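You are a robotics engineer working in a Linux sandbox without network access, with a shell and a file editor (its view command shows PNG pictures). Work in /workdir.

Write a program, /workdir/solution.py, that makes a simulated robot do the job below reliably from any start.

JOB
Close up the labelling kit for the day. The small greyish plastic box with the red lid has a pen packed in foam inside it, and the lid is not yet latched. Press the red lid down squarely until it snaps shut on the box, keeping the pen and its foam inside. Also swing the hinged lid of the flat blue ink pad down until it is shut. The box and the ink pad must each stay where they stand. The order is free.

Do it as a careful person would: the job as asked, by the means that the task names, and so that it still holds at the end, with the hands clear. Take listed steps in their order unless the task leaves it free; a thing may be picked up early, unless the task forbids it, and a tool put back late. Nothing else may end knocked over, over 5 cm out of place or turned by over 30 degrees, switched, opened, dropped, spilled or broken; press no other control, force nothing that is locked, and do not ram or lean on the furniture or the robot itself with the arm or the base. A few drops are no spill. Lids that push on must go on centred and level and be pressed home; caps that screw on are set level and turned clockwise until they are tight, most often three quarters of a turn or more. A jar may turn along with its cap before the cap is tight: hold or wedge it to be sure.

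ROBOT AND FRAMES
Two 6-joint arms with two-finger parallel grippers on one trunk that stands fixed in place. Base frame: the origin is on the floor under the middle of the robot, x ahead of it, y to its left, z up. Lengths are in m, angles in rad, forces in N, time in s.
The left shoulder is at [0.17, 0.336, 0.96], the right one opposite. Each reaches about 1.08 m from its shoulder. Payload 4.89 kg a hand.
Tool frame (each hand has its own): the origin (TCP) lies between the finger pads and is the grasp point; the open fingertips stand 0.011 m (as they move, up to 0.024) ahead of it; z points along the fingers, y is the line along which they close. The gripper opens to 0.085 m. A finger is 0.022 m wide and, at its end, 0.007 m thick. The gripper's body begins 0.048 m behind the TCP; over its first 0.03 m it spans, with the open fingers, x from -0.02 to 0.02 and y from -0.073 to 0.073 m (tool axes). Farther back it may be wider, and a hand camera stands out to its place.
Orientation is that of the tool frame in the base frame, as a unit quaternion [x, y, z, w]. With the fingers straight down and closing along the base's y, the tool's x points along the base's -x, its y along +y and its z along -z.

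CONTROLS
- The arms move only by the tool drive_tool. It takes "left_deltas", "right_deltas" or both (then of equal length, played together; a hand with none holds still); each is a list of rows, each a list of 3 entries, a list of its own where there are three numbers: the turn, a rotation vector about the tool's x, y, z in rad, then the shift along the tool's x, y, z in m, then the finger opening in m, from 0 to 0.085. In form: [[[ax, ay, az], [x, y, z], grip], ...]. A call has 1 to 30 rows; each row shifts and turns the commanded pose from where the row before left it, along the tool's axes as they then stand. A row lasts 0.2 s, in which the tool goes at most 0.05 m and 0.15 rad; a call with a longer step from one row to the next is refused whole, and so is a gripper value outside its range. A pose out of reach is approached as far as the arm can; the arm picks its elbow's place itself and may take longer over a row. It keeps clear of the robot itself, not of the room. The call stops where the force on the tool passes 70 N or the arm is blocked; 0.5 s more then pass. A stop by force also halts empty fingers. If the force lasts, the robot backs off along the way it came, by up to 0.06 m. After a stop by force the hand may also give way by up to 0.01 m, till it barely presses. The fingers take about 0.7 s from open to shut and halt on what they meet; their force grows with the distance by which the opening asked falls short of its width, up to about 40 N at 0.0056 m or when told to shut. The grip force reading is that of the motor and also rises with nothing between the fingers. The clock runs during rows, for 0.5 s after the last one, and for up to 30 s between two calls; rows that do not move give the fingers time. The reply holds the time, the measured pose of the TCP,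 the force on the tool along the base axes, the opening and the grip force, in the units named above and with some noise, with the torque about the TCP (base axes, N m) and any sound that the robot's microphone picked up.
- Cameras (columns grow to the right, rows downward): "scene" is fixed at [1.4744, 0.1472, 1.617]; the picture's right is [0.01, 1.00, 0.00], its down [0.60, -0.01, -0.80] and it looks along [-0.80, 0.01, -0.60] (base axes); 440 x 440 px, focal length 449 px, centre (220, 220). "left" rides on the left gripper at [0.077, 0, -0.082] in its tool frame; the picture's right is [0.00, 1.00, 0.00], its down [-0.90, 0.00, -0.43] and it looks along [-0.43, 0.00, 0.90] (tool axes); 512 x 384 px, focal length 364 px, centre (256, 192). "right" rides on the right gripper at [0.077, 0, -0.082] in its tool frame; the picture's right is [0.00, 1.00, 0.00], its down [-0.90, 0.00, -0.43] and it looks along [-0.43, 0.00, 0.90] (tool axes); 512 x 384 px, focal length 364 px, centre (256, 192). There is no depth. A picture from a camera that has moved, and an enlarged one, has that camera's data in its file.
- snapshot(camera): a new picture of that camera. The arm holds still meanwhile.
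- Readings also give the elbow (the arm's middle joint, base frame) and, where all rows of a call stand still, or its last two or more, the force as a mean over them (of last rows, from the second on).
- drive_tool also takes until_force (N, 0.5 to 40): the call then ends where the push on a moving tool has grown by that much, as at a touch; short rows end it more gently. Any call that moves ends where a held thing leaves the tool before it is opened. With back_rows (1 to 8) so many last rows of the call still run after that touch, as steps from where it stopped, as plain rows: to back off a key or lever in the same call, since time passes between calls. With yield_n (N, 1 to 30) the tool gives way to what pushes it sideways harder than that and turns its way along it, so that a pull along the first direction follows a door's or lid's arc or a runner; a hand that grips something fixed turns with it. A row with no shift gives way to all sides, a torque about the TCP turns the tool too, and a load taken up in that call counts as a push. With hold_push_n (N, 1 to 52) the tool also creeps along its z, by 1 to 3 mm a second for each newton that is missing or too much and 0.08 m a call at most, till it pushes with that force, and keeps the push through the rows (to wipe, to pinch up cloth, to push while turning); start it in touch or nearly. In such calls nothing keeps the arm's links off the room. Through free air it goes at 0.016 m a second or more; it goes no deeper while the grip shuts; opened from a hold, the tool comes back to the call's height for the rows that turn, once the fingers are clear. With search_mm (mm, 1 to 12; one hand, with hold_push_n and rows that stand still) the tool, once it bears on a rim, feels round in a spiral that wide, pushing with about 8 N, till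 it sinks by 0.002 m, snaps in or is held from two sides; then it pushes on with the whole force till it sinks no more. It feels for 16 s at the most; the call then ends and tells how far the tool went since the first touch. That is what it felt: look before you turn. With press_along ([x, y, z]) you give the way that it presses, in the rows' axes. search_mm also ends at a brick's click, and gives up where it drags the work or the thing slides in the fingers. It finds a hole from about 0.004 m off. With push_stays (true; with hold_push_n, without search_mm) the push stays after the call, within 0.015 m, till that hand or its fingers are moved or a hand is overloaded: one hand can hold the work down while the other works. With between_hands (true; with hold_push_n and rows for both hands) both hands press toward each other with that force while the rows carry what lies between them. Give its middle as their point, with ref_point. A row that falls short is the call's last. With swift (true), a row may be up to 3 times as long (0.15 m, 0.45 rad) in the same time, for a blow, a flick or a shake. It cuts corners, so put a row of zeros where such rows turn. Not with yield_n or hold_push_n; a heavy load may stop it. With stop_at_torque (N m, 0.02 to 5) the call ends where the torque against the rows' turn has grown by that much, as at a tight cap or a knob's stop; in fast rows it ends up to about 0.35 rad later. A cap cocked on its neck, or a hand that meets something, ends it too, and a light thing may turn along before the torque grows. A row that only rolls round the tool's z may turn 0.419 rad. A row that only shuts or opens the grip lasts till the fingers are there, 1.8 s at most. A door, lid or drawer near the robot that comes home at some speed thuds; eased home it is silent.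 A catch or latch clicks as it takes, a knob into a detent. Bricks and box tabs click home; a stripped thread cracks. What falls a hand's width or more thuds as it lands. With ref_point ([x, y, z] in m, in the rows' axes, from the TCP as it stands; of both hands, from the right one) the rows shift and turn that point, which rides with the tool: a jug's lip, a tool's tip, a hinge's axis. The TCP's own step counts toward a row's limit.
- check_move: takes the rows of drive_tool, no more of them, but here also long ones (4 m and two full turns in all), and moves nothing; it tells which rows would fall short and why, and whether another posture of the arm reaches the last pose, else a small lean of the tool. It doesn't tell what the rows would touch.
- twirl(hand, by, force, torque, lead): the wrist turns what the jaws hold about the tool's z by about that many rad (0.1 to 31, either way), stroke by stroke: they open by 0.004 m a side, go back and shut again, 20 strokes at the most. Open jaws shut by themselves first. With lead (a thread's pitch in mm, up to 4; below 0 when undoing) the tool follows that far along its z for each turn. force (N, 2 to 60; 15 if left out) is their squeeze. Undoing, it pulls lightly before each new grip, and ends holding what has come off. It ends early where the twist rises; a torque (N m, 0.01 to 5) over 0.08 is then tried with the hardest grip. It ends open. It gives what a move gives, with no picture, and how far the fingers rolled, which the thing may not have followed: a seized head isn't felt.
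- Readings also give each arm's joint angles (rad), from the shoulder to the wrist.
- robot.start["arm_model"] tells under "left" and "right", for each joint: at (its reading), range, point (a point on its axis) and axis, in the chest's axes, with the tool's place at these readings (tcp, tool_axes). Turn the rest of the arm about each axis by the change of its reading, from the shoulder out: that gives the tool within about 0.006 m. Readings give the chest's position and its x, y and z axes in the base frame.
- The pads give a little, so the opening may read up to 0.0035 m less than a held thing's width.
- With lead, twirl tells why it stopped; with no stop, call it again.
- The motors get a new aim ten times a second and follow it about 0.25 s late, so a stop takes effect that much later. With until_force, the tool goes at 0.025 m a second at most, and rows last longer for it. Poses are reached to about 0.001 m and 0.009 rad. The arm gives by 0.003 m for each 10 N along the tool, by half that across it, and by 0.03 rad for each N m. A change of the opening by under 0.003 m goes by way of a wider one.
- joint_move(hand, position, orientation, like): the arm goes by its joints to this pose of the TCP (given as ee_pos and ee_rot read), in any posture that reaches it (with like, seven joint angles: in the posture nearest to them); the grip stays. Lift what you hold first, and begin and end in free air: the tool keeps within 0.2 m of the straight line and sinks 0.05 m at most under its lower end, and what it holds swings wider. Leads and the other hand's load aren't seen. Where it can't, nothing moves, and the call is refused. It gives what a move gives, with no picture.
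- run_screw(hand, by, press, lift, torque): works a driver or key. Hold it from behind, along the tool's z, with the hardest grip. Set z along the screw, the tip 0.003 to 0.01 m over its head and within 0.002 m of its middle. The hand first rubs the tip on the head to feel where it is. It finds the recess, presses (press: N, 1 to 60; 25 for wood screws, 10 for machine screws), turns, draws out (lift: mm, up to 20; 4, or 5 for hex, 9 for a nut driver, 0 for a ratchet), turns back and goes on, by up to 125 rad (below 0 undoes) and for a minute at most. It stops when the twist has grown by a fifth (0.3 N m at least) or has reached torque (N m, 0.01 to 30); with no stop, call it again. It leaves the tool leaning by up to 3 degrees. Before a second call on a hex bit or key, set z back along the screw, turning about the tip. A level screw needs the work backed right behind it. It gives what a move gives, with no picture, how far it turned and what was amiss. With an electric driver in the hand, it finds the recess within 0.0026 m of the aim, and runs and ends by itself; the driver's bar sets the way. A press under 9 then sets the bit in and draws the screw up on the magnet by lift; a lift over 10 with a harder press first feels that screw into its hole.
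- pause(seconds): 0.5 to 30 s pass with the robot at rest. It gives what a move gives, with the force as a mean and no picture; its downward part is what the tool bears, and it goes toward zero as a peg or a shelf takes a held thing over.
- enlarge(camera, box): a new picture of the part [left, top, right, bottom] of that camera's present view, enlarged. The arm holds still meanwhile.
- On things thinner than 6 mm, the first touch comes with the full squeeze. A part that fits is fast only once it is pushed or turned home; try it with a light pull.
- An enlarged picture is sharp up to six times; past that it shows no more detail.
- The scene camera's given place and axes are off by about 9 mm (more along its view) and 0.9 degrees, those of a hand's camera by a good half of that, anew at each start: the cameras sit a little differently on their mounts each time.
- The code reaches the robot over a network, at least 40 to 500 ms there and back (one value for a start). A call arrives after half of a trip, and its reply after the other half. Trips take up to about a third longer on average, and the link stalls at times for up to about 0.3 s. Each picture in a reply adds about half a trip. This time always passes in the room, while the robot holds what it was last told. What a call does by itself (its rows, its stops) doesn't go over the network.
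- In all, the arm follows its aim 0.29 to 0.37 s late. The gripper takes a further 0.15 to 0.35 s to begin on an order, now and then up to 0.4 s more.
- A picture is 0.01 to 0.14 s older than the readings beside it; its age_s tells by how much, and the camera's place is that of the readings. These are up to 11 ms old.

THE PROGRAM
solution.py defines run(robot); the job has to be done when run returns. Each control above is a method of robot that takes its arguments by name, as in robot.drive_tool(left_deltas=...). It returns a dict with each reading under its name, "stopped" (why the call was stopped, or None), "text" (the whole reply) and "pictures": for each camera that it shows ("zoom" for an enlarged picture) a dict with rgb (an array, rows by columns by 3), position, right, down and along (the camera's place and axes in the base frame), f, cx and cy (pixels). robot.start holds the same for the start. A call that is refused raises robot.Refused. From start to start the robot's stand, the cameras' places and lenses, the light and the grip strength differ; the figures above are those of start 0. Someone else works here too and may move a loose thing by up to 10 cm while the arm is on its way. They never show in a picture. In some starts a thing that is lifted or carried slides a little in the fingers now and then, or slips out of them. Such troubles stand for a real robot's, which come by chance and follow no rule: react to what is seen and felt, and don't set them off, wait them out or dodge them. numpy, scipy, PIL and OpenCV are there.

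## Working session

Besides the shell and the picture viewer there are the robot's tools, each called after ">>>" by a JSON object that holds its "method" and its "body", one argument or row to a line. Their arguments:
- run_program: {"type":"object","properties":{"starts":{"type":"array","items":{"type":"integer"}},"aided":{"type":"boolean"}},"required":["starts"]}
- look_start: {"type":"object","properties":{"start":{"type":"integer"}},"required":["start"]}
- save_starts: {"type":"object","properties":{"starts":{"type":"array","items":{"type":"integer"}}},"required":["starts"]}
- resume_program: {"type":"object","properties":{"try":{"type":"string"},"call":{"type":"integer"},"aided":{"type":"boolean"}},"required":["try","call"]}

Start 0 reads:
time_s: 0.0
left_ee_pos: [0.3811, 0.6194, 1.154]
left_ee_rot: [0.0, 1.0, 0.0, 0.0]
left_wrist_force: [-0.2, 0.5, -0.2]
left_wrist_torque: [-0.01, -0.01, -0.03]
left_opening: 0.0852
left_finger_force: 0.1
left_joint angles: [-0.918, -0.328, 0.0, 1.813, 1.484, 1.571, -0.918]
left_elbow: [-0.017, 0.3056, 1.3599]
right_ee_pos: [0.5092, -0.2341, 1.2261]
right_ee_rot: [0.0, 1.0, 0.0, 0.0]
right_wrist_force: [0.5, -0.1, -0.2]
right_wrist_torque: [0.03, -0.01, 0.02]
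right_opening: 0.0858
right_finger_force: 0.0
right_joint angles: [0.113, -0.037, 0.0, 1.395, 1.356, 1.571, 0.113]
right_elbow: [0.0423, -0.4144, 1.3848]
chest position: [0.0001, -0.0, 0.9602]
chest axes: [[1.0, 0.0, 0.0], [0.0, 1.0, 0.0], [0.0, 0.0, 1.0]]
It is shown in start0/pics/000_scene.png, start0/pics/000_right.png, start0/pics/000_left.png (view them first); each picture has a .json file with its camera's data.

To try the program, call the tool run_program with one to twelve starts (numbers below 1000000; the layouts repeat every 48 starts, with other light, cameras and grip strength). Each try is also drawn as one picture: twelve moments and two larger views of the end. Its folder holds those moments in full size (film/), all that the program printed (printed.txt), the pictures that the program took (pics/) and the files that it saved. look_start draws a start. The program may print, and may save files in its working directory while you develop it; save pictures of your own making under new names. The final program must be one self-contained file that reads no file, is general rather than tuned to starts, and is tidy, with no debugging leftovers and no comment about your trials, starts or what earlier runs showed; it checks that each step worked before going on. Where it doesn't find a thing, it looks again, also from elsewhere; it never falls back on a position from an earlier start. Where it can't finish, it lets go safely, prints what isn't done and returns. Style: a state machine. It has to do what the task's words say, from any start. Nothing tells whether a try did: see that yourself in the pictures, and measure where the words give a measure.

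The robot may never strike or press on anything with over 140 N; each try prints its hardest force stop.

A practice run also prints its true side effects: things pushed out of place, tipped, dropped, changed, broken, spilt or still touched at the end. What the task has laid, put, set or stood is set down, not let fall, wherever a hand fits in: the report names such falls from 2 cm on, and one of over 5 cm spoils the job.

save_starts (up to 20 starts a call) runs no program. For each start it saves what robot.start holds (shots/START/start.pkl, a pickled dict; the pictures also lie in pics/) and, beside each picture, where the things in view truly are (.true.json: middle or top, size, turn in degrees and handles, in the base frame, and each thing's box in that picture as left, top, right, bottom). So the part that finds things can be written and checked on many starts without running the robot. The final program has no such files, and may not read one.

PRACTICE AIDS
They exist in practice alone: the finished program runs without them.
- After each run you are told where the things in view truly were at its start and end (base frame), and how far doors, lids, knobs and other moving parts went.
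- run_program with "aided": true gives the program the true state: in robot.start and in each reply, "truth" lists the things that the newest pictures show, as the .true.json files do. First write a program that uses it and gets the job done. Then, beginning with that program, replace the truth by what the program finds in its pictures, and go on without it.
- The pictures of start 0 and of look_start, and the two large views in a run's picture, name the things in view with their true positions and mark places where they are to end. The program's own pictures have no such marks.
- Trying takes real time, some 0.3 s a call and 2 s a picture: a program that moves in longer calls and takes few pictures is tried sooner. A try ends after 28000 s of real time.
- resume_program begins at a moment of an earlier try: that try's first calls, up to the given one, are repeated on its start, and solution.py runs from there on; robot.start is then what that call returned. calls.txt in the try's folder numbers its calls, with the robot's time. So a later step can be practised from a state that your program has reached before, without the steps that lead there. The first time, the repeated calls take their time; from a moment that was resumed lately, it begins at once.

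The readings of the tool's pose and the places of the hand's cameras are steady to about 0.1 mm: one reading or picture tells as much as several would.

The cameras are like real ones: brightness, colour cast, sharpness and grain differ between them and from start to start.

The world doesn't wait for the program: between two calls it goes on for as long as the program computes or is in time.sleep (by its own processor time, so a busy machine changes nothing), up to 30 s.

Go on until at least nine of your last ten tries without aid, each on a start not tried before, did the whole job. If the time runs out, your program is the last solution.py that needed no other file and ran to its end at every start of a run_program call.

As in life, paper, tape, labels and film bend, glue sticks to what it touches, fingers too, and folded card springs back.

```bash
cd /workdir && ls -laR . | head -50 && for f in start0/pics/*.json; do echo $f; cat $f; echo; done; nproc; python3 -V
```

```text
.:
total 16
drwxr-xr-x  4 agent agent 4096 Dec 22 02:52 .
drwxr-xr-x 22 root  root  4096 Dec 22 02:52 ..
drwxr-xr-x  2 agent agent 4096 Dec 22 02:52 pics
drwxr-xr-x  3 agent agent 4096 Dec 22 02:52 start0

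./pics:
total 8
drwxr-xr-x 2 agent agent 4096 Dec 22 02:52 .
drwxr-xr-x 4 agent agent 4096 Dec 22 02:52 ..

./start0:
total 12
drwxr-xr-x 3 agent agent 4096 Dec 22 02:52 .
drwxr-xr-x 4 agent agent 4096 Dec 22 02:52 ..
drwxr-xr-x 2 agent agent 4096 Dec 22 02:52 pics

./start0/pics:
total 672
drwxr-xr-x 2 agent agent   4096 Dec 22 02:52 .
drwxr-xr-x 3 agent agent   4096 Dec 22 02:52 ..
-rw-r--r-- 1 agent agent    196 Jan  1  1970 000_left.json
-rw-r--r-- 1 agent agent 210606 Jan  1  1970 000_left.png
-rw-r--r-- 1 agent agent    198 Jan  1  1970 000_right.json
-rw-r--r-- 1 agent agent 214024 Jan  1  1970 000_right.png
-rw-r--r-- 1 agent agent    196 Jan  1  1970 000_scene.json
-rw-r--r-- 1 agent agent 235603 Jan  1  1970 000_scene.png
start0/pics/000_left.json
{"position": [0.306, 0.6184, 1.2355], "right": [0.0017, 1.0, -0.0008], "down": [0.9027, -0.0012, 0.4304], "along": [0.4304, -0.0015, -0.9027], "f": 364.1, "cx": 256.0, "cy": 192.0, "age_s": 0.037}
start0/pics/000_right.json
{"position": [0.4326, -0.2339, 1.3079], "right": [0.0014, 1.0, -0.0008], "down": [0.9026, -0.0009, 0.4305], "along": [0.4305, -0.0014, -0.9026], "f": 364.1, "cx": 256.0, "cy": 192.0, "age_s": 0.015}
start0/pics/000_scene.json
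{"position": [1.4744, 0.1472, 1.617], "right": [0.0129, 0.9999, 0.0], "down": [0.6044, -0.0078, -0.7966], "along": [-0.7965, 0.0103, -0.6045], "f": 448.9, "cx": 220.0, "cy": 220.0, "age_s": 0.089}
2
Python 3.13.15
```

View /workdir/start0/pics/000_scene.png

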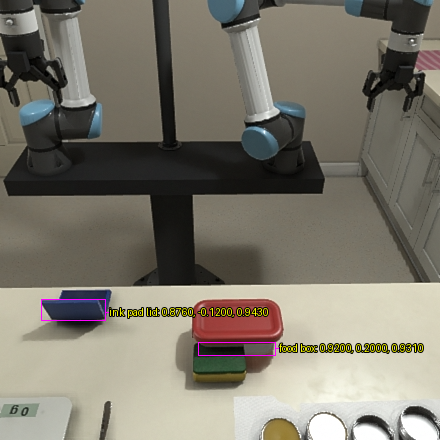

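View /workdir/start0/pics/000_right.png

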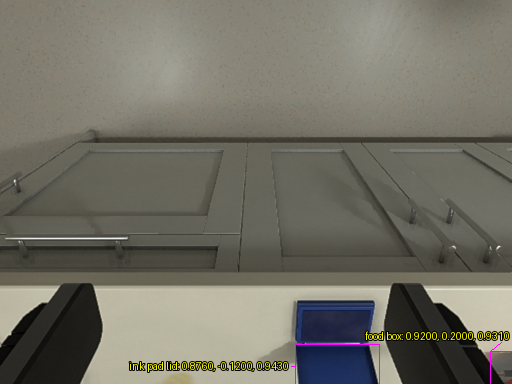

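View /workdir/start0/pics/000_left.png

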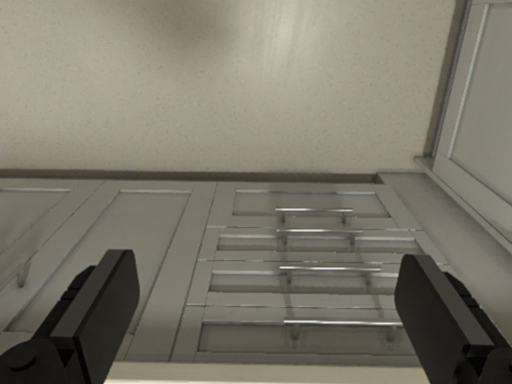

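>>> {"method": "save_starts", "body": {
  "starts": [0,1,2,3,4,5,6,7,8,9,10,11,12,13,14,15,16,17,18,19]
}}

```text
shots/0: start.pkl, pics/000_scene.true.json, pics/000_right.true.json, pics/000_left.true.json
shots/1: start.pkl, pics/000_scene.true.json, pics/000_right.true.json, pics/000_left.true.json
shots/2: start.pkl, pics/000_scene.true.json, pics/000_right.true.json, pics/000_left.true.json
shots/3: start.pkl, pics/000_scene.true.json, pics/000_right.true.json, pics/000_left.true.json
shots/4: start.pkl, pics/000_scene.true.json, pics/000_right.true.json, pics/000_left.true.json
shots/5: start.pkl, pics/000_scene.true.json, pics/000_right.true.json, pics/000_left.true.json
shots/6: start.pkl, pics/000_scene.true.json, pics/000_right.true.json, pics/000_left.true.json
shots/7: start.pkl, pics/000_scene.true.json, pics/000_right.true.json, pics/000_left.true.json
shots/8: start.pkl, pics/000_scene.true.json, pics/000_right.true.json, pics/000_left.true.json
shots/9: start.pkl, pics/000_scene.true.json, pics/000_right.true.json, pics/000_left.true.json
shots/10: start.pkl, pics/000_scene.true.json, pics/000_right.true.json, pics/000_left.true.json
shots/11: start.pkl, pics/000_scene.true.json, pics/000_right.true.json, pics/000_left.true.json
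shots/12: start.pkl, pics/000_scene.true.json, pics/000_right.true.json, pics/000_left.true.json
shots/13: start.pkl, pics/000_scene.true.json, pics/000_right.true.json, pics/000_left.true.json
shots/14: start.pkl, pics/000_scene.true.json, pics/000_right.true.json, pics/000_left.true.json
shots/15: start.pkl, pics/000_scene.true.json, pics/000_right.true.json, pics/000_left.true.json
shots/16: start.pkl, pics/000_scene.true.json, pics/000_right.true.json, pics/000_left.true.json
shots/17: start.pkl, pics/000_scene.true.json, pics/000_right.true.json, pics/000_left.true.json
shots/18: start.pkl, pics/000_scene.true.json, pics/000_right.true.json, pics/000_left.true.json
shots/19: start.pkl, pics/000_scene.true.json, pics/000_right.true.json, pics/000_left.true.json
```

```bash
cd /workdir && ls -R shots/0; cat shots/0/pics/*.true.json; python3 -c "
import pickle,pprint
d=pickle.load(open('shots/0/start.pkl','rb'))
for k,v in d.items():
    if k=='pictures':
        for c,p in v.items(): print(c,{a:(b if a!='rgb' else b.shape) for a,b in p.items()})
    else: print(k, pprint.pformat(v))
"
```

```text
shots/0:
pics
start.pkl

shots/0/pics:
000_left.json
000_left.png
000_left.true.json
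000_right.json
000_right.png
000_right.true.json
000_scene.json
000_scene.png
000_scene.true.json
{"time_s": 0.0, "things": [{"name": "food box", "centre": [0.92, 0.2, 0.931], "size": [0.162, 0.09, 0.061], "yaw": -90.0, "tilt": 1, "foot_top_z": [0.9, 0.962]}, {"name": "ink pad lid", "centre": [0.876, -0.12, 0.943], "handles": [[0.882, -0.12, 0.978]], "moves": "turns", "axis": [0.0, 1.0, 0.0], "pivot": [0.86, -0.12, 0.908], "now": 105.1, "shut_open": [0.0, 180.0]}]}{"time_s": 0.0, "things": [{"name": "food box", "centre": [0.92, 0.2, 0.931], "size": [0.162, 0.09, 0.061], "yaw": -90.0, "tilt": 1, "foot_top_z": [0.9, 0.962], "box": [490, 351, 512, 384]}, {"name": "ink pad lid", "centre": [0.876, -0.12, 0.943], "handles": [[0.882, -0.12, 0.978]], "moves": "turns", "axis": [0.0, 1.0, 0.0], "pivot": [0.86, -0.12, 0.908], "now": 105.1, "shut_open": [0.0, 180.0], "box": [295, 344, 379, 384]}]}{"time_s": 0.0, "things": [{"name": "food box", "centre": [0.92, 0.2, 0.931], "size": [0.162, 0.09, 0.061], "yaw": -90.0, "tilt": 1, "foot_top_z": [0.9, 0.962], "box": [198, 342, 275, 355]}, {"name": "ink pad lid", "centre": [0.876, -0.12, 0.943], "handles": [[0.882, -0.12, 0.978]], "moves": "turns", "axis": [0.0, 1.0, 0.0], "pivot": [0.86, -0.12, 0.908], "now": 105.1, "shut_open": [0.0, 180.0], "box": [41, 299, 105, 320]}]}stopped None
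text ('time_s: 0.0\n'
 'left_ee_pos: [0.3811, 0.6194, 1.154]\n'
 'left_ee_rot: [0.0, 1.0, 0.0, 0.0]\n'
 'left_wrist_force: [-0.2, 0.5, -0.2]\n'
 'left_wrist_torque: [-0.01, -0.01, -0.03]\n'
 'left_opening: 0.0852\n'
 'left_finger_force: 0.1\n'
 'left_joint angles: [-0.918, -0.328, 0.0, 1.813, 1.484, 1.571, -0.918]\n'
 'left_elbow: [-0.017, 0.3056, 1.3599]\n'
 'right_ee_pos: [0.5092, -0.2341, 1.2261]\n'
 'right_ee_rot: [0.0, 1.0, 0.0, 0.0]\n'
 'right_wrist_force: [0.5, -0.1, -0.2]\n'
 'right_wrist_torque: [0.03, -0.01, 0.02]\n'
 'right_opening: 0.0858\n'
 'right_finger_force: 0.0\n'
 'right_joint angles: [0.113, -0.037, 0.0, 1.395, 1.356, 1.571, 0.113]\n'
 'right_elbow: [0.0423, -0.4144, 1.3848]\n'
 'chest position: [0.0001, -0.0, 0.9602]\n'
 'chest axes: [[1.0, 0.0, 0.0], [0.0, 1.0, 0.0], [0.0, 0.0, 1.0]]')
time_s 0.0
left_ee_pos [0.3811, 0.6194, 1.154]
left_ee_rot [0.0, 1.0, 0.0, 0.0]
left_wrist_force [-0.2, 0.5, -0.2]
left_wrist_torque [-0.01, -0.01, -0.03]
left_opening 0.0852
left_finger_force 0.1
left_joint angles [-0.918, -0.328, 0.0, 1.813, 1.484, 1.571, -0.918]
left_elbow [-0.017, 0.3056, 1.3599]
right_ee_pos [0.5092, -0.2341, 1.2261]
right_ee_rot [0.0, 1.0, 0.0, 0.0]
right_wrist_force [0.5, -0.1, -0.2]
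right_wrist_torque [0.03, -0.01, 0.02]
right_opening 0.0858
right_finger_force 0.0
right_joint angles [0.113, -0.037, 0.0, 1.395, 1.356, 1.571, 0.113]
right_elbow [0.0423, -0.4144, 1.3848]
chest position [0.0001, -0.0, 0.9602]
chest axes [[1.0, 0.0, 0.0], [0.0, 1.0, 0.0], [0.0, 0.0, 1.0]]
scene {'position': array([1.4744, 0.1472, 1.617 ]), 'right': array([0.0129, 0.9999, 0.    ]), 'down': array([ 0.6044, -0.0078, -0.7966]), 'along': array([-0.7965,  0.0103, -0.6045]), 'f': 448.9, 'cx': 220.0, 'cy': 220.0, 'age_s': 0.089, 'rgb': (440, 440, 3)}
right {'position': array([ 0.4326, -0.2339,  1.3079]), 'right': array([ 1.4e-03,  1.0e+00, -8.0e-04]), 'down': array([ 9.026e-01, -9.000e-04,  4.305e-01]), 'along': array([ 0.4305, -0.0014, -0.9026]), 'f': 364.1, 'cx': 256.0, 'cy': 192.0, 'age_s': 0.015, 'rgb': (384, 512, 3)}
left {'position': array([0.306 , 0.6184, 1.2355]), 'right': array([ 1.7e-03,  1.0e+00, -8.0e-04]), 'down': array([ 0.9027, -0.0012,  0.4304]), 'along': array([ 0.4304, -0.0015, -0.9027]), 'f': 364.1, 'cx': 256.0, 'cy': 192.0, 'age_s': 0.037, 'rgb': (384, 512, 3)}
arm_model {'left': {'at': [-0.91769, -0.3283, 0.0, 1.8127, 1.4844, 1.5708, -0.91769],
          'axis': [[0.0, 0.0, -1.0],
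                   [-0.7942, 0.6076, 0.0],
                   [0.0, 0.0, 0.0],
                   [-0.7942, 0.6076, 0.0],
                   [0.7942, -0.6076, 0.0],
                   [0.6076, 0.7942, -0.0001],
                   [0.0, 0.0001, 1.0]],
          'point': [[0.06, 0.42, 0.0],
                    [0.1696, 0.3361, 0.0],
                    [0.1696, 0.3361, 0.0],
                    [-0.0177, 0.3069, 0.4023],
                    [0.2196, 0.6171, 0.4361],
                    [0.3205, 0.5399, 0.4361],
                    [0.3812, 0.6194, 0.3361]],
          'range': [[-2.96706, 2.96706],
                    [-1.65806, 1.95477],
                    [0.0, 0.0],
                    [0.03491, 2.86234],
                    [-1.15192, 4.76475],
                    [-2.96706, 2.96706],
                    [-3.05433, 3.05433]],
          'slides': [False, False, False, False, False, False, False],
          'tcp': [0.3812, 0.6193, 0.1941],
          'tool_axes': [[-1.0, 0.0, 0.0],
                        [0.0, 1.0, -0.0001],
                        [0.0, -0.0001, -1.0]]},
 'right': {'at': [0.11275, -0.03718, 0.0, 1.39382, 1.35647, 1.5708, 0.11275],
           'axis': [[0.0, 0.0, 1.0],
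                    [-0.1126, 0.9936, 0.0],
                    [0.0, 0.0, 0.0],
                    [-0.1126, 0.9936, 0.0],
                    [0.1126, -0.9936, 0.0],
                    [-0.9936, -0.1126, 0.0001],
                    [-0.0001, -0.0001, -1.0]],
           'point': [[0.06, -0.42, 0.0],
                     [0.0445, -0.2829, 0.0],
                     [0.0445, -0.2829, 0.0],
                     [0.0435, -0.4148, 0.4247],
                     [0.4241, -0.3717, 0.508],
                     [0.4098, -0.2455, 0.508],
                     [0.5092, -0.2343, 0.408]],
           'range': [[-2.96706, 2.96706],
                     [-1.65806, 1.95477],
                     [0.0, 0.0],
                     [0.03491, 2.86234],
                     [-1.15192, 4.76475],
                     [-2.96706, 2.96706],
                     [-3.05433, 3.05433]],
           'slides': [False, False, False, False, False, False, False],
           'tcp': [0.5092, -0.2343, 0.266],
           'tool_axes': [[-1.0, 0.0, 0.0001],
                         [0.0, 1.0, -0.0001],
                         [-0.0001, -0.0001, -1.0]]}}
```

>>> {"method": "save_starts", "body": {
  "starts": [20,21,22,23,24,25,26,27,28,29,30,31,32,33,34,35]
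}}

```text
shots/20: start.pkl, pics/000_scene.true.json, pics/000_right.true.json, pics/000_left.true.json
shots/21: start.pkl, pics/000_scene.true.json, pics/000_right.true.json, pics/000_left.true.json
shots/22: start.pkl, pics/000_scene.true.json, pics/000_right.true.json, pics/000_left.true.json
shots/23: start.pkl, pics/000_scene.true.json, pics/000_right.true.json, pics/000_left.true.json
shots/24: start.pkl, pics/000_scene.true.json, pics/000_right.true.json, pics/000_left.true.json
shots/25: start.pkl, pics/000_scene.true.json, pics/000_right.true.json, pics/000_left.true.json
shots/26: start.pkl, pics/000_scene.true.json, pics/000_right.true.json, pics/000_left.true.json
shots/27: start.pkl, pics/000_scene.true.json, pics/000_right.true.json, pics/000_left.true.json
shots/28: start.pkl, pics/000_scene.true.json, pics/000_right.true.json, pics/000_left.true.json
shots/29: start.pkl, pics/000_scene.true.json, pics/000_right.true.json, pics/000_left.true.json
shots/30: start.pkl, pics/000_scene.true.json, pics/000_right.true.json, pics/000_left.true.json
shots/31: start.pkl, pics/000_scene.true.json, pics/000_right.true.json, pics/000_left.true.json
shots/32: start.pkl, pics/000_scene.true.json, pics/000_right.true.json, pics/000_left.true.json
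shots/33: start.pkl, pics/000_scene.true.json, pics/000_right.true.json, pics/000_left.true.json
shots/34: start.pkl, pics/000_scene.true.json, pics/000_right.true.json, pics/000_left.true.json
shots/35: start.pkl, pics/000_scene.true.json, pics/000_right.true.json, pics/000_left.true.json
```

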